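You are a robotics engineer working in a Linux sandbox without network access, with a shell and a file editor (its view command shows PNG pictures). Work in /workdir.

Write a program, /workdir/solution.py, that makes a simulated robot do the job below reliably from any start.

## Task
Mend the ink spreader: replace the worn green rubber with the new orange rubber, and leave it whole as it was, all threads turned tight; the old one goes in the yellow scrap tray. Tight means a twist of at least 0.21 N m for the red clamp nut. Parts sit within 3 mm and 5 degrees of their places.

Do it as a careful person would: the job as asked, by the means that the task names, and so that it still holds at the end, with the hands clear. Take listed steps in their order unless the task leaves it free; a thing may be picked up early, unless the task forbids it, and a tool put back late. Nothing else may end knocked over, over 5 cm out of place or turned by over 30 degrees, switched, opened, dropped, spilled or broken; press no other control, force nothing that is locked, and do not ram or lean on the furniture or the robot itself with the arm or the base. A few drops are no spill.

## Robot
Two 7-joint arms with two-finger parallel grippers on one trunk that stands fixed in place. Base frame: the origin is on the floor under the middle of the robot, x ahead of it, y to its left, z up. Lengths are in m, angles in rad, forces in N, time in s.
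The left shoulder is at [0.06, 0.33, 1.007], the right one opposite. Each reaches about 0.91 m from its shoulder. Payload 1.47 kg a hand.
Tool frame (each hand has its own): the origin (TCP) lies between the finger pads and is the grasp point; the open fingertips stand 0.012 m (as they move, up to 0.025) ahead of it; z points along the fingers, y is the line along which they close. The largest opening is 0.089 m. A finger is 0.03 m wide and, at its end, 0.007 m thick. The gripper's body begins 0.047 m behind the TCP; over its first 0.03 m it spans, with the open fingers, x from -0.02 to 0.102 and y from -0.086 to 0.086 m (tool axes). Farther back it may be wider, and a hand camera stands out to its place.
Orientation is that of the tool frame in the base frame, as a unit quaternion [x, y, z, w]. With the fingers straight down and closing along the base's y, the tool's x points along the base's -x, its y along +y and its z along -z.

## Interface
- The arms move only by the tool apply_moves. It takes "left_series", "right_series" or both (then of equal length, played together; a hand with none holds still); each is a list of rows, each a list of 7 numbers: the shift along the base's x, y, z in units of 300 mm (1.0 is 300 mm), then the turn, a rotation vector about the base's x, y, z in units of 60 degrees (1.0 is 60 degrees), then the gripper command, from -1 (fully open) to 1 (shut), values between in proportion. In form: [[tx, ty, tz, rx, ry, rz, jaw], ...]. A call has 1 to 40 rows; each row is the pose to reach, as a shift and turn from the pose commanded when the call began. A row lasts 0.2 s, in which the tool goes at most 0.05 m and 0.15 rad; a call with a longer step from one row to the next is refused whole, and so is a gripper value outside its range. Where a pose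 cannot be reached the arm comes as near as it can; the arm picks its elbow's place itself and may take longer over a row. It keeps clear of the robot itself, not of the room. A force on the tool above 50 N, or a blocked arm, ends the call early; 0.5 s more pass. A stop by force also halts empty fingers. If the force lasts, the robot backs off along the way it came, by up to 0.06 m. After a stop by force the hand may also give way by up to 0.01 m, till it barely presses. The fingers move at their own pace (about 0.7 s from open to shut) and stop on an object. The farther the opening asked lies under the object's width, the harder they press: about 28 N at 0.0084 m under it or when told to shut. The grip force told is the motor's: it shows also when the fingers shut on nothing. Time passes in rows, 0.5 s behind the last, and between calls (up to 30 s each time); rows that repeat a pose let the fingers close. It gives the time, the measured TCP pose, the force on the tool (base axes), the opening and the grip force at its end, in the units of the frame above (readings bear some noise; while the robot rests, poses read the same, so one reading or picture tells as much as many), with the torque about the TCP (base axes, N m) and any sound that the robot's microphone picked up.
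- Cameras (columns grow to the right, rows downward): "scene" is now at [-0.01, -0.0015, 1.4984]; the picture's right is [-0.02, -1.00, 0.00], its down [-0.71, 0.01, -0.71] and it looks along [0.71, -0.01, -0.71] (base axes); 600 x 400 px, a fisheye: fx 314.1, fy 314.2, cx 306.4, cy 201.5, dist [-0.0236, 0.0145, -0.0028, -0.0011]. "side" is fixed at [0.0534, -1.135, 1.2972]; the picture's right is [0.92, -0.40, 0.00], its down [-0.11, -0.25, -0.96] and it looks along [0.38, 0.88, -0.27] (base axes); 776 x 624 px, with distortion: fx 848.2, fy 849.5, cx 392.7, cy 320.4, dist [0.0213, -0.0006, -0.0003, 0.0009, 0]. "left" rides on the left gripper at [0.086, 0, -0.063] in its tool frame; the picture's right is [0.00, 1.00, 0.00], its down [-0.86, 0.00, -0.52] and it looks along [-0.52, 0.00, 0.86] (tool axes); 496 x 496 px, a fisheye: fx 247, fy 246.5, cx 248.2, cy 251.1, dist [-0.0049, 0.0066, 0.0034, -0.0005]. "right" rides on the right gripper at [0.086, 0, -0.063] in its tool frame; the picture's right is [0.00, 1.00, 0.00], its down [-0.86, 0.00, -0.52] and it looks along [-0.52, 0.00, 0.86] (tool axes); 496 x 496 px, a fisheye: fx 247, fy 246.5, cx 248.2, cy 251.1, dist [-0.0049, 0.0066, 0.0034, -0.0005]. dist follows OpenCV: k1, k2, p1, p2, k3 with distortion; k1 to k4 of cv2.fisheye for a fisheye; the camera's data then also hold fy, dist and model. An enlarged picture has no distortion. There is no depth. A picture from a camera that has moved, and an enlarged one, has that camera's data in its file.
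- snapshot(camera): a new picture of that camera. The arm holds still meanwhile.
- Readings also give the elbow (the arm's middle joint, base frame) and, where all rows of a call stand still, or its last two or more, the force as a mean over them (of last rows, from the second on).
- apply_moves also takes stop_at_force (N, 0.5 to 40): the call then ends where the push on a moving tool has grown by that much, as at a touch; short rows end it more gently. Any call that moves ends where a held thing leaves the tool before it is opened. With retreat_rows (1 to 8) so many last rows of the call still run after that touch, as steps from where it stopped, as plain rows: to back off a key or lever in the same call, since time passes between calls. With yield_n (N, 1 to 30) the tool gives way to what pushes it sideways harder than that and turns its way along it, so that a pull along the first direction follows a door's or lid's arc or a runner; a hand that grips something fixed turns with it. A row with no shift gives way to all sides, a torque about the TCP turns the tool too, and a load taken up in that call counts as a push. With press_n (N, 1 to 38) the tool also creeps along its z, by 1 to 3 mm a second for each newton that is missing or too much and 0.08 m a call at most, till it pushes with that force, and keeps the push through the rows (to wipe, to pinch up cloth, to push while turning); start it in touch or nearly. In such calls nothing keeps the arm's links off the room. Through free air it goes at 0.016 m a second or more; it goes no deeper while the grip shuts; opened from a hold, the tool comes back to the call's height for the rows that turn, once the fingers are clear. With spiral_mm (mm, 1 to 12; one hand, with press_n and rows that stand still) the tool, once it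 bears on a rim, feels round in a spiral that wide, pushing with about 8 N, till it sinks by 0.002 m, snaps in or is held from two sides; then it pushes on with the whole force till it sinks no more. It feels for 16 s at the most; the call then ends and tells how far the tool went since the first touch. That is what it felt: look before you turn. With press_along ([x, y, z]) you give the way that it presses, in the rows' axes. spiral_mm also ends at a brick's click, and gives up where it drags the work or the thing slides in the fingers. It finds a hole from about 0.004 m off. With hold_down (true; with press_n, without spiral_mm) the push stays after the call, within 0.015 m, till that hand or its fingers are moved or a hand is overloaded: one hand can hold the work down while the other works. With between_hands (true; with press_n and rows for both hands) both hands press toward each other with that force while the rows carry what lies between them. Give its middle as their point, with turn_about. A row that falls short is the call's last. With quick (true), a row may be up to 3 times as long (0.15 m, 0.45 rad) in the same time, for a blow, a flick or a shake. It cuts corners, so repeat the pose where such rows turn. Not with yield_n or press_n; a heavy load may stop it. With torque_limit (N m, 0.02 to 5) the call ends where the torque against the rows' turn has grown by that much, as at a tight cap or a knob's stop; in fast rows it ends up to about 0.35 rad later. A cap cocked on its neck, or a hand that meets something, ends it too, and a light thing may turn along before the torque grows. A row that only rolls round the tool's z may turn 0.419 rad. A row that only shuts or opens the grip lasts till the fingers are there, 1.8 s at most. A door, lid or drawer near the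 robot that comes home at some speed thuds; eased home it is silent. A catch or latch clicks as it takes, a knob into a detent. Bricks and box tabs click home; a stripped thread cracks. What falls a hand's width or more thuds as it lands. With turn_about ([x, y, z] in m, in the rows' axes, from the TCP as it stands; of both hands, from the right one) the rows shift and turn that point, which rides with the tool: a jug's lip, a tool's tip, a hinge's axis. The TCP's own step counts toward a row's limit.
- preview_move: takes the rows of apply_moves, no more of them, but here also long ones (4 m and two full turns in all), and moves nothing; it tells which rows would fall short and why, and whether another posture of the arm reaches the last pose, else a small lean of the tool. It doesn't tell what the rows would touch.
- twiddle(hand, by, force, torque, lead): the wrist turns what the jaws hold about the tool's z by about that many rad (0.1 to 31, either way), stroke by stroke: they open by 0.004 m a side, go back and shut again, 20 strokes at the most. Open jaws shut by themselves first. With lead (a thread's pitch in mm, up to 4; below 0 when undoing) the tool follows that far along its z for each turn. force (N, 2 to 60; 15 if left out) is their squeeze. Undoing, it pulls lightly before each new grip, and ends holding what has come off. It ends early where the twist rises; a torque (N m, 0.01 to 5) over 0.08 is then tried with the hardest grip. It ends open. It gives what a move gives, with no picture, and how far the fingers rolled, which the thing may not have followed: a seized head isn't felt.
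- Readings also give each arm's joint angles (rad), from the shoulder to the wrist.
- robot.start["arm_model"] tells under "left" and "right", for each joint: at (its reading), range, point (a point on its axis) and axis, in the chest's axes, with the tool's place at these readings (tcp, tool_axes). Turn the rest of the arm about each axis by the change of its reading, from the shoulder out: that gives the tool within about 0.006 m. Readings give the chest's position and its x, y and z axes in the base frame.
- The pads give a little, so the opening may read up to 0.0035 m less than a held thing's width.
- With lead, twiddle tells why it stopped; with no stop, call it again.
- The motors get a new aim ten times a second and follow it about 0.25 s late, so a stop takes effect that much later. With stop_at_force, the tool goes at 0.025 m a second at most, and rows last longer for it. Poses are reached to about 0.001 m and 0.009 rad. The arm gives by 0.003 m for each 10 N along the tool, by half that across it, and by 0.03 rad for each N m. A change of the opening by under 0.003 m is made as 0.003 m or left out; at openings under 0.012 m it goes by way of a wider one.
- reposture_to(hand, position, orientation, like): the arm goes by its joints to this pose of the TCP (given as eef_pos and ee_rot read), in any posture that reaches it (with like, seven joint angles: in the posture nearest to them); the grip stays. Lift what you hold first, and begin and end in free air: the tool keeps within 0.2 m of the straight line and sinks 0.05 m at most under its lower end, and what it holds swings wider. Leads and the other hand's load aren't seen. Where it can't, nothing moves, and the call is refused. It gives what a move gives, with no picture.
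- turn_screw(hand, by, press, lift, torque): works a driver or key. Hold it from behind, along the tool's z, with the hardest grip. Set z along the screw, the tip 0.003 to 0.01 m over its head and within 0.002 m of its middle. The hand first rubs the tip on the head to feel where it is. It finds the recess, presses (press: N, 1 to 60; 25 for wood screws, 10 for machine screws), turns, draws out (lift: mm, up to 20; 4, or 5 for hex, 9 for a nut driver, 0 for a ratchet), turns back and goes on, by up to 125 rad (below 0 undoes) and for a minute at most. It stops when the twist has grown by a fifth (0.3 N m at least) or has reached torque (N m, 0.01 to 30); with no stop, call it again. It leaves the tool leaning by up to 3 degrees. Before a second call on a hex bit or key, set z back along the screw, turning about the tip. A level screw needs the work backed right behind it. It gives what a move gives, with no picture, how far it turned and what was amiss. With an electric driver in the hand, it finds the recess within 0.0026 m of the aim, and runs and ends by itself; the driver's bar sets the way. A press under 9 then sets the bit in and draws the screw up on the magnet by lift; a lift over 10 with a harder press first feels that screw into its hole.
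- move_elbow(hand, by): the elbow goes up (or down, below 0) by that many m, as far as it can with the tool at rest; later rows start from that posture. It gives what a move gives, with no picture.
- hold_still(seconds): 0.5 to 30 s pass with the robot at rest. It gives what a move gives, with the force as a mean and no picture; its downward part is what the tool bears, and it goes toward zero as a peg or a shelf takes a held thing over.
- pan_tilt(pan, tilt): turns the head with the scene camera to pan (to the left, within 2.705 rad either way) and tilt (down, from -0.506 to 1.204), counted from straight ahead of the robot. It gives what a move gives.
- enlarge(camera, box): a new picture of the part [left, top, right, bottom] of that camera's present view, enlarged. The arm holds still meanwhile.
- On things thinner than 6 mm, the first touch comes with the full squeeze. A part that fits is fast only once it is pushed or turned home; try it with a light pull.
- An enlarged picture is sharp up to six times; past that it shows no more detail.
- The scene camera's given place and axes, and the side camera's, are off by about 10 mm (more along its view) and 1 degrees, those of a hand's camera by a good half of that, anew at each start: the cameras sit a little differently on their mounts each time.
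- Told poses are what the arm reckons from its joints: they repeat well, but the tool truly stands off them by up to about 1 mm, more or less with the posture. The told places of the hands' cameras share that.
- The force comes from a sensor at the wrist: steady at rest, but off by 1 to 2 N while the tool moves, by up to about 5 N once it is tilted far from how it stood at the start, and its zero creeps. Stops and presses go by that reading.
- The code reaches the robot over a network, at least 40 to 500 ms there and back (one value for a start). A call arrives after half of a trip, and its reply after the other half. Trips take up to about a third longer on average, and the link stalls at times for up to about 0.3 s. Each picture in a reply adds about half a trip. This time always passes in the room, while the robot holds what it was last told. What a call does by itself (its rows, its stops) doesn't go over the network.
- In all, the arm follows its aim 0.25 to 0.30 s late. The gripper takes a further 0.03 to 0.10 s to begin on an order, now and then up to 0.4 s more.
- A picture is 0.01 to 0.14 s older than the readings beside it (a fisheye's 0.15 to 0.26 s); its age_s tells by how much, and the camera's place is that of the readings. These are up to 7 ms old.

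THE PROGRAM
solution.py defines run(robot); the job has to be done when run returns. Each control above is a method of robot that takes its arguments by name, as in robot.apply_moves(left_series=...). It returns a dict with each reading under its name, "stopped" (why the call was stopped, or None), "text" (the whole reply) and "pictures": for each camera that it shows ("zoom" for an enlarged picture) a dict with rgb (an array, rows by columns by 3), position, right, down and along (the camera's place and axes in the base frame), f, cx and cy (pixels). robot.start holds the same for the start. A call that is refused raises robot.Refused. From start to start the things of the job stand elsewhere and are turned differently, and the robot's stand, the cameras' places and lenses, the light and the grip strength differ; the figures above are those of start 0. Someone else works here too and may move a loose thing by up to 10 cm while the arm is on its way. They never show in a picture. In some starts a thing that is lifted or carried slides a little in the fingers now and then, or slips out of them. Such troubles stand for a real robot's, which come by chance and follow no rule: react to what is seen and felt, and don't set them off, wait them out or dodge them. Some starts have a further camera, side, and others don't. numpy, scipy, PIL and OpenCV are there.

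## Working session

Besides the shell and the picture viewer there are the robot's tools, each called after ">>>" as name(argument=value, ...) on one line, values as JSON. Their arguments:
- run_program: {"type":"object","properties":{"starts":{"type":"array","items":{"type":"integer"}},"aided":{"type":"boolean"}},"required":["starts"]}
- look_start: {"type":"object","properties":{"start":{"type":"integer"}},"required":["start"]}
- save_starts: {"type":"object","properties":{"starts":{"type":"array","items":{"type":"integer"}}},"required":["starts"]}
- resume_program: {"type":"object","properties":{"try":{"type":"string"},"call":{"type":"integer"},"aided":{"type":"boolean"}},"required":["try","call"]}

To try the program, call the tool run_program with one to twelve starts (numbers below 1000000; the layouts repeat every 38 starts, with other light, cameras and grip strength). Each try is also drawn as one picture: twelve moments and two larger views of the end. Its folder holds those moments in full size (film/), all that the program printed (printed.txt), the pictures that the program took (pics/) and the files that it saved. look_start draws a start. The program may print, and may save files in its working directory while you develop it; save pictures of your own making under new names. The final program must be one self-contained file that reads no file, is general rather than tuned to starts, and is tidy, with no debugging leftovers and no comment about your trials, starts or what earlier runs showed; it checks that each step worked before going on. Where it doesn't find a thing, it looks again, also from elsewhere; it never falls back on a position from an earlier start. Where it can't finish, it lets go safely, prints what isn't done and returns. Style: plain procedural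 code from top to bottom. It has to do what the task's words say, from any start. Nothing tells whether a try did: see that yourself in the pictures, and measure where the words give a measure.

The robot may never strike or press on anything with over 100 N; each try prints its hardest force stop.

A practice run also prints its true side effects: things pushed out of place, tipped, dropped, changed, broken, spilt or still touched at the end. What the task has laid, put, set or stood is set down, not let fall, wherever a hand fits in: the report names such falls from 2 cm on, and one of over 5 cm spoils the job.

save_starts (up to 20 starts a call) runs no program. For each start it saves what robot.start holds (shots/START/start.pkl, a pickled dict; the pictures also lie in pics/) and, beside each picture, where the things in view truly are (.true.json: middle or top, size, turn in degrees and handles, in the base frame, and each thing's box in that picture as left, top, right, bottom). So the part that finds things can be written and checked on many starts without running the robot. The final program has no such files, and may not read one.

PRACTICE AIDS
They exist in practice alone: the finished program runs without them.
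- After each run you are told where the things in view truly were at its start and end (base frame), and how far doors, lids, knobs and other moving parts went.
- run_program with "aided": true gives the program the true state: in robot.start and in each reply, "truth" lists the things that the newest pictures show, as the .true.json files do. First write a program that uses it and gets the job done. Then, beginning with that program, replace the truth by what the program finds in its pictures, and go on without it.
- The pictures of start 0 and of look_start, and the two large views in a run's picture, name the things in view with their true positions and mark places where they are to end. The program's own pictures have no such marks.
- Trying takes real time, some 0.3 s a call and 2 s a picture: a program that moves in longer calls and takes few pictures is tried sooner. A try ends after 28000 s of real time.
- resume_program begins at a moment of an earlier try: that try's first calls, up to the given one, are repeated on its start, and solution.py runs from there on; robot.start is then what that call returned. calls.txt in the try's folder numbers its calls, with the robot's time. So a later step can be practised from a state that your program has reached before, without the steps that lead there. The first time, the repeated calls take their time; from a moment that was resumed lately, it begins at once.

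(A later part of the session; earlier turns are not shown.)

```bash
cd /workdir; cat src/c_strips.py; cat src/e_main.py
```

```text
# ---------------------------------------------------------------- bar and rubbers

def see_strip(view, strip, guess, half):
    """A strip's lie, looked for first where it should be and then all round; None if not seen."""
    near = guess[2] + np.radians(np.arange(-8, 9, 2))
    anyhow = np.radians(np.arange(-90, 90 if strip is BAR else 270, 2.5))
    searches = [(guess[3], 0.025, near, 0.0002), (guess[3], half, anyhow, 0.01)]
    searches += [(BENCH + height + strip['thick'], half, anyhow, 0.01) for height in (0.0, 0.015, 0.03)]
    for z, span, yaws, leeway in searches:
        rough, score = find_strip(view, strip, z, guess, span, yaws)
        lie, shares = fit_strip(view, strip, rough, leeway)
        note('see', strip['name'], score, lie, shares)
        if (score > 0.55 and np.nanmin(shares[:4], initial=1) > 0.45 and np.nansum(shares[:4]) > 2.1
                and np.nansum(shares[4:]) > 0.5):
            return lie
    return None


def locate_strip(hand, job, strip):
    """Hover over a strip and measure its lie."""
    name = strip['name']
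    for _ in range(5):
        guess = job[name]
        travel(hand, spot(guess, hand['side'] * 0.04, 0, guess[3] + 0.105), facing(hand, guess), 0.065)
        lie = see_strip(look(hand), strip, guess, 0.15)
        job[name] = survey(hand, lambda view: see_strip(view, strip, guess, 0.3), name) if lie is None else lie
        if lie is not None and gap(lie, guess) < 0.015 and abs(wrap(lie[2] - guess[2])) < 0.15:
            return lie.copy()
    raise Failed('%s cannot be measured' % name)


def tool_frame(hand):
    return reading(hand, 'eef_pos'), Rotation.from_quat(reading(hand, 'ee_rot'))


def remember_grip(hand, lie):
    """Keep where the holes of the held strip are in the tool's frame."""
    place, turn = tool_frame(hand)
    hand['load']['holes'] = turn.inv().apply(on_strip(lie, np.array([-STUD, STUD])) - place)


def held_lie(hand):
    place, turn = tool_frame(hand)
    right, left = place + turn.apply(hand['load']['holes'])
    return np.r_[pose_between(right, left), (right[2] + left[2]) / 2, (left[2] - right[2]) / (2 * STUD)]


def tool_pose_for(hand, pose, underside):
    """The tool's position, yaw and pitch that put the held strip level at a pose and a height."""
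    right, left = hand['load']['holes']
    pitch = np.arctan((left - right)[2] / (left - right)[0])
    line = orientation(0.0, pitch).apply(left - right)
    yaw = facing(hand, pose)
    yaw += wrap(pose[2] + np.pi / 2 - np.arctan2(line[1], line[0]) - yaw)
    middle = spot(pose, 0, 0, underside + hand['load']['strip']['thick'])
    return middle - orientation(yaw, pitch).apply((right + left) / 2), yaw, pitch


def grip_shift(hand):
    """How the held strip is seen to lie against what is remembered: left, back, yaw, height at the grip, slope."""
    strip, lie = hand['load']['strip'], held_lie(hand)
    squash = (strip['back'] - strip['front'] - reading(hand, 'width')) / 2
    squeezed = dict(strip, front=strip['front'] + squash, back=strip['back'] - squash)
    seen, shares = fit_strip(look(hand), squeezed, lie, 0.01)
    shift = seen - lie
    shift[:2] = Rotation.from_euler('z', -lie[2]).apply([*shift[:2], 0])[1::-1]
    shift[3] += shift[4] * hand['side'] * GRIP
    note('grip', shift * 1000, shares)
    if not min(shares[:2]) > 0.3 or np.nansum(shares[2:]) < 0.7:
        raise Failed('%s does not sit in the fingers as it should' % strip['name'])
    return shift


def check_grip(hand):
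    """Look at the held strip and take in how it has slid. Lengthwise and in height only clear slides count."""
    shift = grip_shift(hand) - hand['load']['bias']
    shift *= abs(shift) > [0.002, 0.0, 0.0, 0.002, 0.012]
    lie = held_lie(hand)
    remember_grip(hand, np.r_[spot(lie, *shift[:2])[:2], lie[2] + shift[2],
                              lie[3] + shift[3] - shift[4] * hand['side'] * GRIP, lie[4] + shift[4]])


def take_strip(hand, job, strip):
    """Find a strip, grip it near the hand's end of it and lift it to carrying height."""
    lie = locate_strip(hand, job, strip)
    width = strip['back'] - strip['front']
    grip = on_strip(lie, hand['side'] * GRIP, (strip['front'] + strip['back']) / 2)
    take_hold(hand, grip + UP * (0.0012 - strip['thick']), facing(hand, lie), width, strip['name'])
    take_as_load(hand, strip['name'], width)
    hand['load']['strip'] = strip
    remember_grip(hand, lie)
    most = np.array([0.0013, 0.0, 0.0, 0.001, 0.006])
    hand['load']['bias'] = np.clip(grip_shift(hand), -most, most)
    lowest = lie[3] - strip['thick'] - abs(lie[4]) * HALF_LENGTH
    start = hand['pos'][2]
    for height in (0.007, max(CARRY - lowest, 0.01)):
        lift_to(hand, start + height, step=0.004)
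        if pull(hand) > 3.2:
            raise Failed('%s sticks' % strip['name'])
    check_grip(hand)
    carry_strip(hand, lie)


def carry_strip(hand, pose):
    """Carry the held strip level to above a pose."""
    pos, yaw, pitch = tool_pose_for(hand, pose, CARRY)
    if not move(hand, pos, yaw, pitch, step=0.03, pause=2):
        raise Failed('the %s hand cannot get to its place' % hand['name'])


def set_strip_down(hand, job, pose, floor):
    """Carry the held strip to a pose and set it down on the surface at that height."""
    name = hand['load']['name']
    carry_strip(hand, pose)
    check_grip(hand)
    carry_strip(hand, pose)
    above = lower_to_touch(hand, tool_pose_for(hand, pose, floor)[0][2])
    job[name] = held_lie(hand)
    release(hand)
    if abs(above) > 0.004:
        raise Failed('%s came to rest on something else' % name)


def see_stud(hand, view, guess):
    """A stud's tip, from an enlarged picture of where it should be."""
    corner = np.round(project(view, at_height(guess, STUD_TOP - 0.002))) - 45
    corner = np.clip(corner, 0, np.array(view['rgb'].shape[1::-1]) - 90)
    tip, score = stud_tip(look(hand, [int(v) for v in (*corner, *(corner + 90))]), guess, 0.005)
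    note('stud', (tip - at_height(guess, STUD_TOP)) * 1000, score)
    if score < 0.33:
        raise Failed('a stud is not to be seen')
    return tip


def locate_studs(hand, holder):
    """With a strip in the hand, go alongside the holder and measure both studs. Returns its pose."""
    side, strip = hand['side'], hand['load']['strip']
    aside = 0.05 if gap(spot(holder, 0, 0.05), hand['shoulder']) < reach_limit(CARRY + 0.03) else -0.05
    tips = {}
    for end, along in ((side, 0.0), (-side, -0.05)):
        carry_strip(hand, [*spot(holder, side * along, aside - (strip['front'] + strip['back']) / 2)[:2], holder[2]])
        tips[end] = see_stud(hand, look(hand), spot(holder, end * STUD))
    note('studs apart', gap(tips[1], tips[-1]))
    if abs(gap(tips[1], tips[-1]) - 2 * STUD) > 0.0015:
        raise Failed('the studs cannot be measured')
    return pose_between(tips[-1], tips[1])


def slips_over_studs(hand):
    """From just above the studs, lower the held strip a little way: whether both holes take them."""
    free_force, free_torque = rest(hand)
    for depth, most in ((0.004, 4.5), (0.002, 3.0), (0.002, 1.8)):
        lift_to(hand, hand['pos'][2] - depth, step=0.002)
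        force, torque = rest(hand)
        note('push', force - free_force, np.linalg.norm(torque - free_torque))
        if force - free_force > most or np.linalg.norm(torque - free_torque) > 0.25:
            return False
    return True


def lay_on_studs(hand, job):
    """Put the held strip over the studs and down on what lies uppermost on the holder."""
    name, floor = hand['load']['name'], job['top'][1]
    for left, back in ((0, 0), (0.0015, 0), (-0.0015, 0), (0, 0.001), (0, -0.001)):
        job['holder'] = locate_studs(hand, job['holder'])
        aim = [*spot(job['holder'], left, back)[:2], job['holder'][2]]
        carry_strip(hand, aim)
        check_grip(hand)
        settle(hand, *tool_pose_for(hand, aim, STUD_TOP + 0.002))
        if slips_over_studs(hand):
            lower_to_touch(hand, tool_pose_for(hand, aim, floor)[0][2])
            job[name] = np.r_[job['holder'], floor + hand['load']['strip']['thick'], 0.0]
            release(hand)
            return
        lift_to(hand, tool_pose_for(hand, aim, CARRY)[0][2], step=0.004)
    raise Failed('%s does not go over the studs' % name)


def take_bar_off(hand, job):
    """Lift the clamp bar off the studs and lay it on the handle."""
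    if BAR['name'] not in job:
        job[BAR['name']] = np.r_[locate_holder(hand, job), BAR_TOP, 0.0]
    take_strip(hand, job, BAR)
    job['top'] = (OLD, RUBBER_TOP)
    set_strip_down(hand, job, [*spot(job['holder'], 0, PARK_BACK)[:2], job['holder'][2]], HANDLE_TOP)


def locate_tray(hand, job):
    """Hover over the scrap tray and measure its pose."""
    for _ in range(5):
        guess = job['tray'] if 'tray' in job else survey(hand, see_tray, 'the scrap tray')
        travel(hand, spot(guess, hand['side'] * 0.04, 0, BENCH + 0.19), facing(hand, guess), 0.065)
        tray = see_tray(look(hand))
        job['tray'] = survey(hand, see_tray, 'the scrap tray') if tray is None else tray
        if tray is not None and gap(tray, guess) < 0.03:
            return tray
    raise Failed('the scrap tray cannot be measured')


def scrap_old_rubber(hand, job):
    """Lift the worn rubber off the studs, lay it in the tray and see that it lies inside."""
    job.setdefault(OLD['name'], np.r_[job['holder'], RUBBER_TOP, 0.0])
    tray = locate_tray(hand, job)
    take_strip(hand, job, OLD)
    job['top'] = (PLATE, PLATE_TOP)
    yaw = tray[2] + np.pi * round((job[OLD['name']][2] - tray[2]) / np.pi)
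    set_strip_down(hand, job, [*spot([*tray[:2], yaw], 0, 0.009)[:2], yaw], TRAY_FLOOR)
    lie, tray = locate_strip(hand, job, OLD), locate_tray(hand, job)
    corners = spot(lie, np.array([-HALF_LENGTH, HALF_LENGTH]), np.array([[OLD['front']], [OLD['back']]]))
    within = Rotation.from_euler('z', -tray[2]).apply(corners.reshape(4, 3) - at_height(tray, 0))
    note('in tray', abs(within).max(0), lie)
    if (abs(within) > [0.065, 0.14, 1]).any() or lie[3] > TRAY_RIM - 0.005:
        raise Failed('the worn rubber does not lie in the tray')


def put_strip_on(hand, job, strip):
    """Fetch a strip, lay it over the studs and see that it lies flat in its place."""
    if strip['name'] not in job:
        stand_by(hand['other'])
        job[strip['name']] = survey(hand, see_stock, strip['name'])
    if gap(job[strip['name']], job['holder']) > 0.04:
        locate_holder(hand, job)
    take_strip(hand, job, strip)
    lay_on_studs(hand, job)
    lie, z = locate_strip(hand, job, strip), job['top'][1] + strip['thick']
    note('laid', (lie - np.r_[job['holder'], z, 0]) * 1000)
    if gap(lie, job['holder']) > 0.005 or abs(lie[3] - z) > 0.003 or abs(lie[4]) > 0.02:
        raise Failed('%s does not lie in its place' % strip['name'])
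    job['top'] = (strip, z)


# ---------------------------------------------------------------- the job

def slide_back(hand, job):
    if 'home' in job:
        slide_spreader(hand, job, job['home'])


def check_whole(hand, job):
    """See that both nuts sit on the bar, with the new rubber showing in front of it."""
    holder = locate_holder(hand, job)
    view = look(hand)
    by_nuts = find_whole_spreader(view, holder, 0.12)
    lip = spot(holder, np.linspace(-0.08, 0.08, 40)[:, None], np.linspace(-0.029, -0.02, 5), RUBBER_TOP)
    note('whole', by_nuts, holder, colour_match(colours(view, lip), 'orange').mean())
    if by_nuts is None or gap(by_nuts, holder) > 0.004 or colour_match(colours(view, lip), 'orange').mean() < 0.5:
        raise Failed('the spreader does not look whole')


def attempt(step, hand, job, *more):
    """Do a step; after a trouble let go, look again and start it anew. Returns whether it got done."""
    for _ in range(5):
        try:
            step(hand, job, *more)
            return True
        except (Failed, hand['robot'].Refused) as trouble:
            print('Trouble: %s.' % trouble)
            let_go(hand, job)
            let_go(hand['other'], job)
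    return False


def run(robot):
    left, right = new_hand(robot, 'left'), new_hand(robot, 'right')
    left['other'], right['other'] = right, left
    job = {'top': (BAR, BAR_TOP)}
    if not attempt(find_spreader, right, job):
        print('Nothing is done: the spreader was not found.')
        return
    near = nearer_hand((left, right), job['holder'])
    steps = [('calibrate the first camera', calibrate, near),
             ('bring the spreader within reach', draw_near, near),
             ('feel its height with the first hand', feel_height, near),
             ('calibrate the second camera', calibrate, near['other']),
             ('feel its height with the second hand', feel_height, near['other']),
             ('loosen the nuts', loosen_nuts, left),
             ('take the left nut off', take_nut_off, left),
             ('take the right nut off', take_nut_off, right),
             ('take the clamp bar off', take_bar_off, right),
             ('put the worn rubber in the scrap tray', scrap_old_rubber, right),
             ('put the new rubber on', put_strip_on, left, NEW),
             ('put the clamp bar on', put_strip_on, left, BAR),
             ('put the left nut on', put_nut_on, left),
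             ('put the right nut on', put_nut_on, right),
             ('tighten the nuts', tighten_nuts, left),
             ('slide the spreader back', slide_back, near),
             ('see that the spreader is whole', check_whole, near)]
    for done, (what, step, hand, *more) in enumerate(steps):
        note('STEP', what, _N[0], save_state(done, left, right, job))
        if not attempt(step, hand, job, *more):
            print('Not done: %s.' % '; '.join(later[0] for later in steps[done:]))
            break
    else:
        print('The spreader is mended.')
    for hand in (left, right):
        attempt(lambda hand, job: stand_by(hand), hand, job)
```

```bash
cd /workdir; cat src/d_nuts.py; cat lg.sh lv.py; cat layouts.txt
```

```text
# ---------------------------------------------------------------- nuts

def roll(hand, angle, advance=0.0, pace=0.41, **options):
    """Turn the tool about its own axis, rising by advance for each rad. Returns how far it turned."""
    count = max(1, int(np.ceil(abs(angle) / pace)))
    rows = [row(UP * advance * angle * k / count, UP * angle * k / count, hand['width']) for k in range(1, count + 1)]
    start, wrist = hand['yaw'], reading(hand, 'joint angles')[6]
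    if play(hand, rows, **options):
        hand['yaw'] += hand['side'] * (reading(hand, 'joint angles')[6] - wrist)
        take_present_pose(hand)
    else:
        hand['pos'] = hand['pos'] + UP * advance * angle
        hand['yaw'] += angle
        hand['rot'] = orientation(hand['yaw'])
    return hand['yaw'] - start


def grip_again(hand, yaw):
    """Let go of the nut, turn the wrist to a yaw and grip again. Returns the torque read while open."""
    set_jaws(hand, NUT_WIDTH + 0.011)
    roll(hand, yaw - hand['yaw'])
    torque = reading(hand, 'torque')[2]
    set_jaws(hand, 0.0)
    if not holds(hand, NUT_WIDTH):
        raise Failed('%s is not between the fingers' % hand['nut'])
    return torque


def long_stroke(hand, sense):
    """Turn the free-running nut through the wrist's whole range: up with sense 1, down with -1."""
    grip_again(hand, hand['yaw'] - hand['side'] * reading(hand, 'joint angles')[6] - sense * STROKE / 2)
    return roll(hand, sense * STROKE, LEAD) * LEAD


def nut_place(hand, job):
    """Where the middle of the upper face of the hand's nut should be."""
    if hand['undone'] is None:
        return job[hand['nut']]
    return spot(job['holder'], hand['side'] * STUD, 0, NUT_TOP + hand['undone'])


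def see_nut(view, guess, half, other):
    """The nut nearest to a guess, leaving out the other one; None if not seen."""
    for z in (guess[2], BENCH + NUT_THICK, NUT_TOP):
        sight = view['place'] + (other - view['place']) * (z - view['place'][2]) / (other[2] - view['place'][2])
        nuts = [nut for nut in find_nuts(view, z, guess, half) if gap(nut, sight) > 0.02]
        if nuts:
            return min(nuts, key=lambda nut: gap(nut, guess))
    return None


def locate_nut(hand, job, yaw):
    """Measure the middle of the upper face of the hand's nut, from straight above and then aslant."""
    guess, other = nut_place(hand, job), nut_place(hand['other'], job)
    for _ in range(5):
        rays = []
        for behind in (0.06, 0.0):
            travel(hand, spot([*guess[:2], yaw], 0, behind, max(guess[2] + 0.06, BENCH + 0.075)), yaw, NUT_WIDTH + 0.014)
            view = look(hand)
            nut = see_nut(view, guess, 0.13, other)
            if nut is None or gap(nut, guess) > (0.008 if behind else 0.03):
                break
            rays.append((view['place'], (nut - view['place']) / np.linalg.norm(nut - view['place'])))
        else:
            sideways = [np.eye(3) - np.outer(ray, ray) for _, ray in rays]
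            nut = np.linalg.solve(sum(sideways), sum(s @ place for s, (place, _) in zip(sideways, rays)))
            note('nut', (nut - guess) * 1000)
            return nut
        if hand['undone'] is not None:
            raise Failed('%s is not seen on its stud' % hand['nut'])
        guess = survey(hand, lambda view: see_nut(view, guess, 0.25, other), hand['nut']) if nut is None else nut
    raise Failed('%s cannot be measured' % hand['nut'])


def grip_nut(hand, nut, yaw):
    take_hold(hand, nut + UP * (NUT_GRIP - NUT_THICK), yaw, NUT_WIDTH, hand['nut'])


def nut_height(hand, underside):
    """The TCP height that puts the held nut's underside at a height."""
    return tool_height(hand, underside + NUT_GRIP, NUT_WIDTH)


def comes_free(hand):
    """Pull lightly at the gripped nut: whether it lifts. If it does not, the hand goes back."""
    z = hand['pos'][2]
    lift_to(hand, z + 0.004, step=0.002)
    force = pull(hand)
    note('pull', force)
    if force > 1.3:
        lift_to(hand, z, step=0.002)
    return force <= 1.3


def lift_nut(hand):
    take_as_load(hand, hand['nut'], NUT_WIDTH)
    lift_to(hand, max(nut_height(hand, CARRY), hand['pos'][2]), step=0.005)


def pick_up_nut(hand, job):
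    """Find the hand's loose nut and lift it. If it proves to be on the thread, it stays there."""
    yaw = facing(hand, job['holder'])
    nut = locate_nut(hand, job, yaw)
    if abs(nut[2] - BENCH - NUT_THICK) < 0.003:
        nut[2] = BENCH + NUT_THICK
    job[hand['nut']] = nut
    for turn in (0.0, 1.57, 0.79, 2.36):
        try:
            grip_nut(hand, nut, yaw + hand['side'] * turn)
            break
        except Failed:
            release(hand)
    else:
        raise Failed('%s cannot be gripped' % hand['nut'])
    if gap(nut, spot(job['holder'], hand['side'] * STUD)) < 0.005 and not comes_free(hand):
        hand['undone'] = nut[2] - NUT_TOP
    else:
        lift_nut(hand)


def hold_nut(hand, job, arrive, grip):
    """Grip the hand's nut on its stud, coming in at one yaw and shutting at another (from the holder's)."""
    nut = locate_nut(hand, job, job['holder'][2] + hand['side'] * arrive)
    grip_nut(hand, at_height(nut, NUT_TOP + hand['undone']), job['holder'][2] + hand['side'] * grip)


def loosen_nuts(left, job):
    """Give each nut its first turn while the other hand keeps the spreader from turning along."""
    right = left['other']
    locate_holder(right, job)
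    hold_nut(right, job, OUTER, OUTER)
    hold_nut(left, job, INNER, INNER)
    for hand in (left, right):
        hand['undone'] += roll(hand, OUTER - INNER, LEAD, pace=0.15) * LEAD
        note('loosened', reading(hand, 'torque'))
    release(right)
    stand_by(right)
    release(left)


def take_nut_off(hand, job):
    """Undo the hand's nut until it lifts off, and set it down beside the handle."""
    holder = locate_holder(hand, job)
    if hand['undone'] is None:
        pick_up_nut(hand, job)
    else:
        hold_nut(hand, job, np.pi / 2, np.pi / 2)
    while hand['undone'] is not None:
        if hand['undone'] > THREAD + 0.005:
            raise Failed('%s does not come off' % hand['nut'])
        hand['undone'] += long_stroke(hand, 1)
        if hand['undone'] > THREAD and comes_free(hand):
            job[hand['nut']], hand['undone'] = nut_place(hand, job), None
            lift_nut(hand)
    park = spot(holder, hand['side'] * PARK_LEFT, PARK_BACK, BENCH + NUT_THICK)
    roll(hand, facing(hand, holder) - hand['yaw'])
    travel(hand, at_height(park, hand['pos'][2]), hand['yaw'])
    above = lower_to_touch(hand, nut_height(hand, BENCH))
    job[hand['nut']] = park
    release(hand)
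    if above > 0.006:
        raise Failed('%s came to rest on something else' % hand['nut'])


def set_nut_on(hand, job):
    """Bring the held nut to its stud and lower it over the tip, onto the start of the thread."""
    side, holder = hand['side'], job['holder']
    yaw = facing(hand, holder)
    for left, back in ((0, 0), (0.0015, 0), (-0.0015, 0), (0, 0.0015), (0, -0.0015)):
        travel(hand, spot(holder, side * (STUD + 0.035), 0, nut_height(hand, CARRY)), yaw)
        view = look(hand)
        tip = see_stud(hand, view, spot(holder, side * STUD))
        tool = reading(hand, 'eef_pos')
        middle, score = nut_face(view, at_height(tool, tool[2] - nut_height(hand, -NUT_THICK)), 0.005)
        note('nut in hand', (middle - tool) * 1000, score)
        if score < 0.4 or gap(middle, tool) > 0.003:
            raise Failed('%s does not sit in the middle of the fingers' % hand['nut'])
        aim = tip - (middle - tool) + spot([0, 0, holder[2]], left, back)
        travel(hand, at_height(aim, hand['pos'][2]), yaw)
        settle(hand, at_height(aim, nut_height(hand, STUD_TOP + 0.002)), yaw)
        seat = nut_height(hand, BAR_TOP + THREAD)
        for _ in range(2):
            if hand['pos'][2] > seat + 0.0015:
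                lift_to(hand, seat - 0.003, step=0.002, guard=3)
        note('nut on', reading(hand, 'eef_pos')[2] - seat, reading(hand, 'wrist_force'))
        if hand['pos'][2] < seat + 0.002:
            job[hand['nut']], hand['load'] = at_height(tip, NUT_TOP + THREAD), None
            return
        lift_to(hand, nut_height(hand, CARRY), step=0.004)
    raise Failed('%s does not go over its stud' % hand['nut'])


def put_nut_on(hand, job):
    """Start the hand's nut on its thread and run it down to about a turn short of its seat."""
    locate_holder(hand, job)
    if hand['undone'] is None:
        pick_up_nut(hand, job)
    if hand['load']:
        set_nut_on(hand, job)
        undone = THREAD + long_stroke(hand, -1) + long_stroke(hand, -1)
        if comes_free(hand):
            lift_to(hand, hand['pos'][2] - 0.004, step=0.002, guard=3)
            raise Failed('the thread has not taken %s' % hand['nut'])
        hand['undone'] = undone
        while hand['undone'] > STROKE * LEAD + 0.0008:
            hand['undone'] += long_stroke(hand, -1)
    release(hand)


def tighten(hand, job, snug):
    """Turn the gripped nut on in short strokes until it resists with the twist asked for.

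    Once it is snug the hand goes in small steps and reads the twist at rest after each.
    """
    end, start = sorted(job['holder'][2] + hand['side'] * np.array([INNER, OUTER]))
    twists = []
    while hand['undone'] > -0.002:
        unloaded = grip_again(hand, start)
        while hand['yaw'] > end + 0.06:
            if snug:
                hand['undone'] += roll(hand, -0.08, LEAD) * LEAD
            else:
                hand['undone'] += roll(hand, end - hand['yaw'], LEAD, pace=0.15, torque_limit=0.12) * LEAD
            twists.append(rest(hand)[1][2] - unloaded)
            note('twist', twists[-1], hand['undone'] / LEAD)
            if twists[-1] >= TIGHT or max(twists[:-4], default=0) >= TIGHT_ENOUGH:
                return
            snug = max(twists[-5:]) > 0.07 or (snug and len(twists) < 5)
    raise Failed('%s does not get tight' % hand['nut'])


def tighten_nuts(left, job):
    """Tighten each nut while the other hand holds the spreader by the other, then try the first again."""
    right = left['other']
    locate_holder(right, job)
    hold_nut(right, job, OUTER, OUTER)
    hold_nut(left, job, INNER, OUTER)
    for hand, snug in ((left, False), (right, False), (left, True)):
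        tighten(hand, job, snug or hand['undone'] < 0.0003)
        if hand['undone'] > 0.003:
            raise Failed('%s binds before it is down' % hand['nut'])
        grip_again(hand, job['holder'][2] + hand['side'] * OUTER)
    release(left)
    stand_by(left)
    release(right)
#!/bin/bash
# lg.sh run from to : compact log
awk -v a=$2 -v b=$3 '/^[0-9]/{n=$1} n>=a && n<=b' runs/$1/log.txt | sed 's/apply //; s/look<look<//; s/ g=[0-9.]*//; s/: the force on the tool changed.*//' | cut -c1-${4:-190}
import pickle, glob, os, numpy as np, cv2
from PIL import Image, ImageDraw
def load(run):
    vs = pickle.load(open(f'runs/{run}/views.pkl','rb'))
    fs = sorted([f for f in glob.glob(f'runs/{run}/pics/*.png') if not os.path.basename(f).startswith('000_')], key=lambda f:int(os.path.basename(f).split('_')[0]))
    fs = fs[len(fs)-len(vs):] if len(fs) > len(vs) else fs
    assert len(fs)==len(vs), (len(fs), len(vs))
    for v,f in zip(vs,fs):
        v['file']=f; 
        if run.startswith('009') and v.get('dist') is not None: pass
        v['rgb']=np.asarray(Image.open(f).convert('RGB'),np.float32)
    return vs
def tp(v,name,off=0.0):
    t=[t for t in (v.get('truth') or []) if t['name']==name]
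    if not t: return None
    t=t[0]; y=np.radians(t['yaw']+90)
    return np.array([t['centre'][0]+off*np.cos(y),t['centre'][1]+off*np.sin(y),y]), t['centre'][2]
def sheet(ims,cols,out):
    h=max(i.shape[0] for i in ims); w=max(i.shape[1] for i in ims)
    rows=(len(ims)+cols-1)//cols; W=np.zeros((rows*h,min(cols,len(ims))*w,3),np.uint8)
    for k,i in enumerate(ims): W[k//cols*h:k//cols*h+i.shape[0],k%cols*w:k%cols*w+i.shape[1]]=np.clip(i,0,255)
    Image.fromarray(W).save(out)
0 ['scene', 'right', 'left', 'side'] [0.3619, 0.1497, 1.1498] [0.3423, -0.1886, 1.1607] [0.0, -0.0001, 1.007] [-0.016, 0.785]
     spreader holder (0.624, -0.012, 0.868) [0.22, 0.103, 0.037] -73.0
     new orange rubber (0.542, 0.289, 0.87) [0.22, 0.048, 0.009] -84.0
     clamp bar (0.589, -0.022, 0.871) [0.22, 0.026, 0.008] -73.0
     red clamp nut (0.568, 0.047, 0.881) [0.032, 0.032, 0.013] -73.0
     red clamp nut (0.61, -0.091, 0.881) [0.032, 0.032, 0.013] -73.0
     worn green rubber (0.58, -0.025, 0.862) [0.22, 0.048, 0.009] -73.0
     rubber stock board (0.542, 0.289, 0.858) [0.26, 0.1, 0.016] -84.0
     yellow scrap tray (0.552, -0.3, 0.862) [0.28, 0.13, 0.025] -90.0
1 ['scene', 'right', 'left', 'side'] [0.3923, 0.2457, 1.1068] [0.3565, -0.1624, 1.146] [0.0, -0.0002, 1.0071] [-0.014, 0.944]
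     spreader holder (0.657, 0.029, 0.868) [0.22, 0.103, 0.037] -121.0
     new orange rubber (0.612, 0.339, 0.87) [0.22, 0.048, 0.009] -103.0
     clamp bar (0.626, 0.047, 0.871) [0.22, 0.026, 0.008] -121.0
     red clamp nut (0.662, 0.109, 0.881) [0.032, 0.032, 0.013] -121.0
     red clamp nut (0.589, -0.015, 0.881) [0.032, 0.032, 0.013] -121.0
     worn green rubber (0.618, 0.052, 0.862) [0.22, 0.048, 0.009] -121.0
     rubber stock board (0.612, 0.339, 0.858) [0.26, 0.1, 0.016] -103.0
     yellow scrap tray (0.602, -0.25, 0.862) [0.28, 0.13, 0.025] -90.0
2 ['scene', 'right', 'left', 'side'] [0.3212, 0.2241, 1.1826] [0.3829, -0.0822, 1.1483] [0.0001, -0.0001, 1.0072] [0.127, 0.794]
     spreader holder (0.612, 0.074, 0.868) [0.22, 0.103, 0.037] -97.0
     new orange rubber (0.594, 0.377, 0.87) [0.22, 0.048, 0.009] -108.0
     clamp bar (0.576, 0.078, 0.871) [0.22, 0.026, 0.008] -97.0
     red clamp nut (0.585, 0.15, 0.881) [0.032, 0.032, 0.013] -97.0
     red clamp nut (0.567, 0.007, 0.881) [0.032, 0.032, 0.013] -97.0
     worn green rubber (0.567, 0.08, 0.862) [0.22, 0.048, 0.009] -97.0
     yellow scrap tray (0.602, -0.2, 0.862) [0.28, 0.13, 0.025] -90.0
3 ['scene', 'right', 'left', 'side'] [0.344, 0.1874, 1.1456] [0.3814, -0.0902, 1.0968] [0.0, -0.0001, 1.0069] [0.03, 0.742]
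     spreader holder (0.689, 0.04, 0.868) [0.22, 0.103, 0.037] -121.0
     new orange rubber (0.603, 0.332, 0.87) [0.22, 0.048, 0.009] -85.0
     clamp bar (0.658, 0.058, 0.871) [0.22, 0.026, 0.008] -121.0
     red clamp nut (0.695, 0.12, 0.881) [0.032, 0.032, 0.013] -121.0
     red clamp nut (0.621, -0.004, 0.881) [0.032, 0.032, 0.013] -121.0
     worn green rubber (0.65, 0.063, 0.862) [0.22, 0.048, 0.009] -121.0
     yellow scrap tray (0.602, -0.25, 0.862) [0.28, 0.13, 0.025] -90.0
     rubber stock board (0.603, 0.332, 0.858) [0.26, 0.1, 0.016] -85.0
4 ['scene', 'right', 'left', 'side'] [0.375, 0.113, 1.1779] [0.3295, -0.2111, 1.1819] [0.0, -0.0, 1.0071] [-0.003, 0.932]
     spreader holder (0.588, -0.109, 0.868) [0.22, 0.103, 0.037] -100.0
     new orange rubber (0.562, 0.191, 0.87) [0.22, 0.048, 0.009] -94.0
     clamp bar (0.552, -0.102, 0.871) [0.22, 0.026, 0.008] -100.0
     red clamp nut (0.564, -0.031, 0.881) [0.032, 0.032, 0.013] -100.0
< truncated lines 313-412 >
...  worn green rubber (0.503, 0.007, 0.862) [0.22, 0.048, 0.009] -104.0
     rubber stock board (0.495, 0.271, 0.858) [0.26, 0.1, 0.016] -89.0
     yellow scrap tray (0.518, -0.293, 0.862) [0.28, 0.13, 0.025] -84.0
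16 ['scene', 'right', 'left', 'side'] [0.367, 0.1359, 1.1279] [0.3485, -0.1784, 1.1335] [0.0, -0.0, 1.007] [-0.276, 0.904]
     spreader holder (0.669, -0.085, 0.868) [0.22, 0.103, 0.037] -140.0
     new orange rubber (0.66, 0.235, 0.87) [0.22, 0.048, 0.009] -80.0
     clamp bar (0.645, -0.057, 0.871) [0.22, 0.026, 0.008] -140.0
     red clamp nut (0.7, -0.01, 0.881) [0.032, 0.032, 0.013] -140.0
     red clamp nut (0.59, -0.104, 0.881) [0.032, 0.032, 0.013] -140.0
     worn green rubber (0.639, -0.05, 0.862) [0.22, 0.048, 0.009] -140.0
     rubber stock board (0.66, 0.235, 0.858) [0.26, 0.1, 0.016] -80.0
     yellow scrap tray (0.652, -0.35, 0.862) [0.28, 0.13, 0.025] -90.0
17 ['scene', 'right', 'left', 'side'] [0.3671, 0.1364, 1.1838] [0.3775, -0.104, 1.1737] [0.0001, -0.0001, 1.0071] [-0.058, 0.904]
     spreader holder (0.639, 0.025, 0.868) [0.22, 0.103, 0.037] -97.0
     new orange rubber (0.634, 0.325, 0.87) [0.22, 0.048, 0.009] -99.0
     clamp bar (0.603, 0.029, 0.871) [0.22, 0.026, 0.008] -97.0
     red clamp nut (0.612, 0.101, 0.881) [0.032, 0.032, 0.013] -97.0
     red clamp nut (0.594, -0.042, 0.881) [0.032, 0.032, 0.013] -97.0
     worn green rubber (0.594, 0.03, 0.862) [0.22, 0.048, 0.009] -97.0
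     yellow scrap tray (0.652, -0.25, 0.862) [0.28, 0.13, 0.025] -90.0
18 ['scene', 'right', 'left', 'side'] [0.3725, 0.1215, 1.181] [0.3631, -0.1466, 1.1933] [-0.0, 0.0002, 1.0072] [0.065, 0.93]
     spreader holder (0.526, 0.007, 0.868) [0.22, 0.103, 0.037] -82.0
     new orange rubber (0.51, 0.287, 0.87) [0.22, 0.048, 0.009] -103.0
     clamp bar (0.49, 0.002, 0.871) [0.22, 0.026, 0.008] -82.0
     red clamp nut (0.48, 0.073, 0.881) [0.032, 0.032, 0.013] -82.0
     red clamp nut (0.5, -0.069, 0.881) [0.032, 0.032, 0.013] -82.0
     worn green rubber (0.481, 0.001, 0.862) [0.22, 0.048, 0.009] -82.0
     yellow scrap tray (0.481, -0.28, 0.862) [0.28, 0.13, 0.025] -89.0
     rubber stock board (0.51, 0.287, 0.858) [0.26, 0.1, 0.016] -103.0
19 ['scene', 'right', 'left', 'side'] [0.3515, 0.1726, 1.1098] [0.3811, -0.0896, 1.1981] [-0.0001, -0.0, 1.007] [-0.124, 0.759]
     spreader holder (0.613, 0.046, 0.868) [0.22, 0.103, 0.037] -72.0
     new orange rubber (0.622, 0.34, 0.87) [0.22, 0.048, 0.009] -82.0
     clamp bar (0.579, 0.035, 0.871) [0.22, 0.026, 0.008] -72.0
     red clamp nut (0.556, 0.103, 0.881) [0.032, 0.032, 0.013] -72.0
     red clamp nut (0.602, -0.034, 0.881) [0.032, 0.032, 0.013] -72.0
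     worn green rubber (0.57, 0.032, 0.862) [0.22, 0.048, 0.009] -72.0
     rubber stock board (0.622, 0.34, 0.858) [0.26, 0.1, 0.016] -82.0
     yellow scrap tray (0.609, -0.237, 0.862) [0.28, 0.13, 0.025] -91.0
20 ['scene', 'right', 'left', 'side'] [0.3826, 0.2603, 1.147] [0.3792, -0.0963, 1.1787] [-0.0001, 0.0001, 1.007] [0.237, 0.901]
     spreader holder (0.653, 0.096, 0.868) [0.22, 0.103, 0.037] -80.0
     new orange rubber (0.59, 0.373, 0.87) [0.22, 0.048, 0.009] -100.0
     clamp bar (0.617, 0.09, 0.871) [0.22, 0.026, 0.008] -80.0
     red clamp nut (0.605, 0.161, 0.881) [0.032, 0.032, 0.013] -80.0
     red clamp nut (0.63, 0.019, 0.881) [0.032, 0.032, 0.013] -80.0
     worn green rubber (0.609, 0.089, 0.862) [0.22, 0.048, 0.009] -80.0
     rubber stock board (0.59, 0.373, 0.858) [0.26, 0.1, 0.016] -100.0
     yellow scrap tray (0.603, -0.19, 0.862) [0.28, 0.13, 0.025] -84.0
21 ['scene', 'right', 'left', 'side'] [0.3746, 0.1145, 1.1342] [0.385, -0.2564, 1.1006] [0.0, -0.0, 1.0069] [0.007, 1.033]
     spreader holder (0.705, -0.053, 0.868) [0.22, 0.103, 0.037] -58.0
     new orange rubber (0.662, 0.23, 0.87) [0.22, 0.048, 0.009] -95.0
     clamp bar (0.673, -0.072, 0.871) [0.22, 0.026, 0.008] -58.0
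     red clamp nut (0.636, -0.011, 0.881) [0.032, 0.032, 0.013] -58.0
     red clamp nut (0.711, -0.134, 0.881) [0.032, 0.032, 0.013] -58.0
     worn green rubber (0.666, -0.077, 0.862) [0.22, 0.048, 0.009] -58.0
     yellow scrap tray (0.66, -0.341, 0.862) [0.28, 0.13, 0.025] -90.0
     rubber stock board (0.662, 0.23, 0.858) [0.26, 0.1, 0.016] -95.0
22 ['scene', 'right', 'left', 'side'] [0.3781, 0.1017, 1.1608] [0.374, -0.2737, 1.0913] [0.0001, 0.0, 1.007] [0.08, 0.939]
     spreader holder (0.521, -0.082, 0.868) [0.22, 0.103, 0.037] -92.0
     new orange rubber (0.546, 0.242, 0.87) [0.22, 0.048, 0.009] -96.0
     clamp bar (0.485, -0.081, 0.871) [0.22, 0.026, 0.008] -92.0
     red clamp nut (0.488, -0.009, 0.881) [0.032, 0.032, 0.013] -92.0
     red clamp nut (0.482, -0.153, 0.881) [0.032, 0.032, 0.013] -92.0
     worn green rubber (0.476, -0.08, 0.862) [0.22, 0.048, 0.009] -92.0
     yellow scrap tray (0.552, -0.35, 0.862) [0.28, 0.13, 0.025] -90.0
     rubber stock board (0.546, 0.242, 0.858) [0.26, 0.1, 0.016] -96.0
23 ['scene', 'right', 'left', 'side'] [0.3324, 0.2068, 1.1794] [0.3776, -0.1023, 1.1487] [-0.0001, -0.0002, 1.007] [0.077, 0.759]
     spreader holder (0.703, 0.042, 0.868) [0.22, 0.103, 0.037] -113.0
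     new orange rubber (0.662, 0.323, 0.87) [0.22, 0.048, 0.009] -99.0
     clamp bar (0.669, 0.057, 0.871) [0.22, 0.026, 0.008] -113.0
     red clamp nut (0.697, 0.123, 0.881) [0.032, 0.032, 0.013] -113.0
     red clamp nut (0.641, -0.01, 0.881) [0.032, 0.032, 0.013] -113.0
     worn green rubber (0.661, 0.06, 0.862) [0.22, 0.048, 0.009] -113.0
     yellow scrap tray (0.656, -0.241, 0.862) [0.28, 0.13, 0.025] -86.0
24 ['scene', 'right', 'left', 'side'] [0.33, 0.2125, 1.1472] [0.3777, -0.1038, 1.1299] [0.0, -0.0001, 1.007] [0.171, 0.801]
     spreader holder (0.726, 0.091, 0.868) [0.22, 0.103, 0.037] -97.0
     new orange rubber (0.643, 0.372, 0.87) [0.22, 0.048, 0.009] -93.0
     clamp bar (0.69, 0.095, 0.871) [0.22, 0.026, 0.008] -97.0
     red clamp nut (0.698, 0.166, 0.881) [0.032, 0.032, 0.013] -97.0
     red clamp nut (0.681, 0.024, 0.881) [0.032, 0.032, 0.013] -97.0
     worn green rubber (0.681, 0.096, 0.862) [0.22, 0.048, 0.009] -97.0
     yellow scrap tray (0.631, -0.186, 0.862) [0.28, 0.13, 0.025] -88.0
25 ['scene', 'right', 'left', 'side'] [0.3307, 0.2097, 1.1475] [0.3847, -0.0723, 1.0966] [-0.0, 0.0001, 1.007] [-0.047, 1.019]
     spreader holder (0.537, 0.073, 0.868) [0.22, 0.103, 0.037] -93.0
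     new orange rubber (0.533, 0.378, 0.87) [0.22, 0.048, 0.009] -105.0
     clamp bar (0.501, 0.075, 0.871) [0.22, 0.026, 0.008] -93.0
     red clamp nut (0.505, 0.147, 0.881) [0.032, 0.032, 0.013] -93.0
     red clamp nut (0.497, 0.003, 0.881) [0.032, 0.032, 0.013] -93.0
     worn green rubber (0.492, 0.076, 0.862) [0.22, 0.048, 0.009] -93.0
     yellow scrap tray (0.567, -0.198, 0.862) [0.28, 0.13, 0.025] -86.0
     rubber stock board (0.533, 0.378, 0.858) [0.26, 0.1, 0.016] -105.0
26 ['scene', 'right', 'left', 'side'] [0.3734, 0.1185, 1.1967] [0.3497, -0.176, 1.1813] [-0.0, -0.0001, 1.0069] [0.009, 0.887]
     spreader holder (0.623, -0.061, 0.868) [0.22, 0.103, 0.037] -107.0
     new orange rubber (0.593, 0.231, 0.87) [0.22, 0.048, 0.009] -97.0
     clamp bar (0.588, -0.051, 0.871) [0.22, 0.026, 0.008] -107.0
     red clamp nut (0.609, 0.018, 0.881) [0.032, 0.032, 0.013] -107.0
     red clamp nut (0.568, -0.12, 0.881) [0.032, 0.032, 0.013] -107.0
     worn green rubber (0.58, -0.048, 0.862) [0.22, 0.048, 0.009] -107.0
     rubber stock board (0.593, 0.231, 0.858) [0.26, 0.1, 0.016] -97.0
     yellow scrap tray (0.603, -0.343, 0.862) [0.28, 0.13, 0.025] -84.0
27 ['scene', 'right', 'left', 'side'] [0.3454, 0.1844, 1.19] [0.3716, -0.1228, 1.1311] [-0.0001, -0.0001, 1.007] [0.007, 0.913]
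     spreader holder (0.671, 0.004, 0.868) [0.22, 0.103, 0.037] -88.0
     new orange rubber (0.655, 0.272, 0.87) [0.22, 0.048, 0.009] -94.0
     clamp bar (0.634, 0.003, 0.871) [0.22, 0.026, 0.008] -88.0
     red clamp nut (0.632, 0.075, 0.881) [0.032, 0.032, 0.013] -88.0
     red clamp nut (0.636, -0.069, 0.881) [0.032, 0.032, 0.013] -88.0
     worn green rubber (0.625, 0.003, 0.862) [0.22, 0.048, 0.009] -88.0
     yellow scrap tray (0.667, -0.285, 0.862) [0.28, 0.13, 0.025] -90.0
28 ['scene', 'right', 'left', 'side'] [0.36, 0.1551, 1.106] [0.3672, -0.1362, 1.1913] [0.0, -0.0001, 1.007] [-0.089, 0.792]
     spreader holder (0.639, 0.0, 0.868) [0.22, 0.103, 0.037] -74.0
     new orange rubber (0.616, 0.274, 0.87) [0.22, 0.048, 0.009] -99.0
     clamp bar (0.604, -0.01, 0.871) [0.22, 0.026, 0.008] -74.0
     red clamp nut (0.585, 0.059, 0.881) [0.032, 0.032, 0.013] -74.0
     red clamp nut (0.623, -0.079, 0.881) [0.032, 0.032, 0.013] -74.0
     worn green rubber (0.595, -0.012, 0.862) [0.22, 0.048, 0.009] -74.0
     rubber stock board (0.616, 0.274, 0.858) [0.26, 0.1, 0.016] -99.0
     yellow scrap tray (0.599, -0.301, 0.862) [0.28, 0.13, 0.025] -87.0
29 ['scene', 'right', 'left', 'side'] [0.4101, 0.2142, 1.1521] [0.3721, -0.1224, 1.1305] [-0.0001, 0.0, 1.007] [-0.178, 0.794]
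     spreader holder (0.459, 0.06, 0.868) [0.22, 0.103, 0.037] -86.0
     new orange rubber (0.517, 0.331, 0.87) [0.22, 0.048, 0.009] -90.0
     clamp bar (0.423, 0.057, 0.871) [0.22, 0.026, 0.008] -86.0
     red clamp nut (0.418, 0.129, 0.881) [0.032, 0.032, 0.013] -86.0
     red clamp nut (0.428, -0.015, 0.881) [0.032, 0.032, 0.013] -86.0
     worn green rubber (0.414, 0.056, 0.862) [0.22, 0.048, 0.009] -86.0
     yellow scrap tray (0.487, -0.24, 0.862) [0.28, 0.13, 0.025] -98.0
     rubber stock board (0.517, 0.331, 0.858) [0.26, 0.1, 0.016] -90.0
30 ['scene', 'right', 'left', 'side'] [0.3671, 0.1364, 1.094] [0.3578, -0.1607, 1.0928] [0.0001, -0.0001, 1.007] [-0.031, 0.822]
     spreader holder (0.531, -0.014, 0.868) [0.22, 0.103, 0.037] -82.0
     new orange rubber (0.537, 0.284, 0.87) [0.22, 0.048, 0.009] -85.0
     clamp bar (0.495, -0.019, 0.871) [0.22, 0.026, 0.008] -82.0
     red clamp nut (0.485, 0.052, 0.881) [0.032, 0.032, 0.013] -82.0
     red clamp nut (0.505, -0.09, 0.881) [0.032, 0.032, 0.013] -82.0
     worn green rubber (0.486, -0.02, 0.862) [0.22, 0.048, 0.009] -82.0
     rubber stock board (0.537, 0.284, 0.858) [0.26, 0.1, 0.016] -85.0
     yellow scrap tray (0.57, -0.295, 0.862) [0.28, 0.13, 0.025] -90.0
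31 ['scene', 'right', 'left', 'side'] [0.3637, 0.1459, 1.185] [0.3633, -0.1464, 1.1819] [0.0001, -0.0, 1.007] [-0.012, 0.805]
     spreader holder (0.592, -0.001, 0.868) [0.22, 0.103, 0.037] -67.0
     new orange rubber (0.533, 0.279, 0.87) [0.22, 0.048, 0.009] -87.0
     clamp bar (0.558, -0.015, 0.871) [0.22, 0.026, 0.008] -67.0
     red clamp nut (0.53, 0.051, 0.881) [0.032, 0.032, 0.013] -67.0
     red clamp nut (0.586, -0.082, 0.881) [0.032, 0.032, 0.013] -67.0
     worn green rubber (0.55, -0.019, 0.862) [0.22, 0.048, 0.009] -67.0
     rubber stock board (0.533, 0.279, 0.858) [0.26, 0.1, 0.016] -87.0
     yellow scrap tray (0.539, -0.295, 0.862) [0.28, 0.13, 0.025] -94.0
32 ['scene', 'right', 'left', 'side'] [0.3743, 0.114, 1.1166] [0.3252, -0.2179, 1.1552] [0.0001, -0.0001, 1.007] [-0.293, 0.956]
     spreader holder (0.628, -0.08, 0.868) [0.22, 0.103, 0.037] -92.0
     new orange rubber (0.669, 0.218, 0.87) [0.22, 0.048, 0.009] -88.0
     clamp bar (0.592, -0.079, 0.871) [0.22, 0.026, 0.008] -92.0
     red clamp nut (0.595, -0.007, 0.881) [0.032, 0.032, 0.013] -92.0
     red clamp nut (0.589, -0.151, 0.881) [0.032, 0.032, 0.013] -92.0
     worn green rubber (0.583, -0.078, 0.862) [0.22, 0.048, 0.009] -92.0
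     rubber stock board (0.669, 0.218, 0.858) [0.26, 0.1, 0.016] -88.0
33 ['scene', 'right', 'left', 'side'] [0.3275, 0.216, 1.1621] [0.3826, -0.0833, 1.1378] [-0.0, 0.0, 1.007] [-0.077, 1.035]
     spreader holder (0.527, 0.096, 0.868) [0.22, 0.103, 0.037] -95.0
     new orange rubber (0.547, 0.376, 0.87) [0.22, 0.048, 0.009] -86.0
     clamp bar (0.491, 0.099, 0.871) [0.22, 0.026, 0.008] -95.0
     red clamp nut (0.497, 0.171, 0.881) [0.032, 0.032, 0.013] -95.0
     red clamp nut (0.485, 0.028, 0.881) [0.032, 0.032, 0.013] -95.0
     worn green rubber (0.482, 0.1, 0.862) [0.22, 0.048, 0.009] -95.0
     yellow scrap tray (0.558, -0.195, 0.862) [0.28, 0.13, 0.025] -88.0
     rubber stock board (0.547, 0.376, 0.858) [0.26, 0.1, 0.016] -86.0
34 ['scene', 'right', 'left', 'side'] [0.3732, 0.1184, 1.1853] [0.3559, -0.1632, 1.1] [0.0002, -0.0001, 1.007] [-0.15, 0.756]
     spreader holder (0.552, 0.001, 0.868) [0.22, 0.103, 0.037] -50.0
     new orange rubber (0.504, 0.28, 0.87) [0.22, 0.048, 0.009] -84.0
     clamp bar (0.524, -0.022, 0.871) [0.22, 0.026, 0.008] -50.0
     red clamp nut (0.478, 0.033, 0.881) [0.032, 0.032, 0.013] -50.0
     red clamp nut (0.57, -0.078, 0.881) [0.032, 0.032, 0.013] -50.0
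     worn green rubber (0.517, -0.028, 0.862) [0.22, 0.048, 0.009] -50.0
     yellow scrap tray (0.503, -0.288, 0.862) [0.28, 0.13, 0.025] -94.0
     rubber stock board (0.504, 0.28, 0.858) [0.26, 0.1, 0.016] -84.0
35 ['scene', 'right', 'left', 'side'] [0.3667, 0.1377, 1.1641] [0.4313, -0.2638, 1.1043] [-0.0, 0.0002, 1.0071] [-0.183, 0.89]
     spreader holder (0.639, -0.054, 0.868) [0.22, 0.103, 0.037] -110.0
     new orange rubber (0.572, 0.233, 0.87) [0.22, 0.048, 0.009] -86.0
     clamp bar (0.605, -0.041, 0.871) [0.22, 0.026, 0.008] -110.0
     red clamp nut (0.63, 0.026, 0.881) [0.032, 0.032, 0.013] -110.0
     red clamp nut (0.58, -0.109, 0.881) [0.032, 0.032, 0.013] -110.0
     worn green rubber (0.597, -0.038, 0.862) [0.22, 0.048, 0.009] -110.0
     yellow scrap tray (0.568, -0.35, 0.862) [0.28, 0.13, 0.025] -77.0
     rubber stock board (0.572, 0.233, 0.858) [0.26, 0.1, 0.016] -86.0
36 ['scene', 'right', 'left', 'side'] [0.3759, 0.1106, 1.1974] [0.36, -0.1536, 1.0952] [0.0, -0.0001, 1.007] [-0.152, 0.873]
     spreader holder (0.591, -0.018, 0.868) [0.22, 0.103, 0.037] -71.0
     new orange rubber (0.554, 0.281, 0.87) [0.22, 0.048, 0.009] -94.0
     clamp bar (0.556, -0.03, 0.871) [0.22, 0.026, 0.008] -71.0
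     red clamp nut (0.532, 0.038, 0.881) [0.032, 0.032, 0.013] -71.0
     red clamp nut (0.58, -0.098, 0.881) [0.032, 0.032, 0.013] -71.0
     worn green rubber (0.548, -0.033, 0.862) [0.22, 0.048, 0.009] -71.0
     yellow scrap tray (0.552, -0.3, 0.862) [0.28, 0.13, 0.025] -90.0
     rubber stock board (0.554, 0.281, 0.858) [0.26, 0.1, 0.016] -94.0
37 ['scene', 'right', 'left', 'side'] [0.3597, 0.1547, 1.1749] [0.3569, -0.1613, 1.1195] [-0.0001, 0.0, 1.0069] [0.002, 0.824]
     spreader holder (0.572, -0.008, 0.868) [0.22, 0.103, 0.037] -119.0
     new orange rubber (0.535, 0.29, 0.87) [0.22, 0.048, 0.009] -97.0
     clamp bar (0.54, 0.01, 0.871) [0.22, 0.026, 0.008] -119.0
     red clamp nut (0.574, 0.073, 0.881) [0.032, 0.032, 0.013] -119.0
     red clamp nut (0.505, -0.053, 0.881) [0.032, 0.032, 0.013] -119.0
     worn green rubber (0.532, 0.014, 0.862) [0.22, 0.048, 0.009] -119.0
     yellow scrap tray (0.57, -0.286, 0.862) [0.28, 0.13, 0.025] -89.0
     rubber stock board (0.535, 0.29, 0.858) [0.26, 0.1, 0.016] -97.0
```

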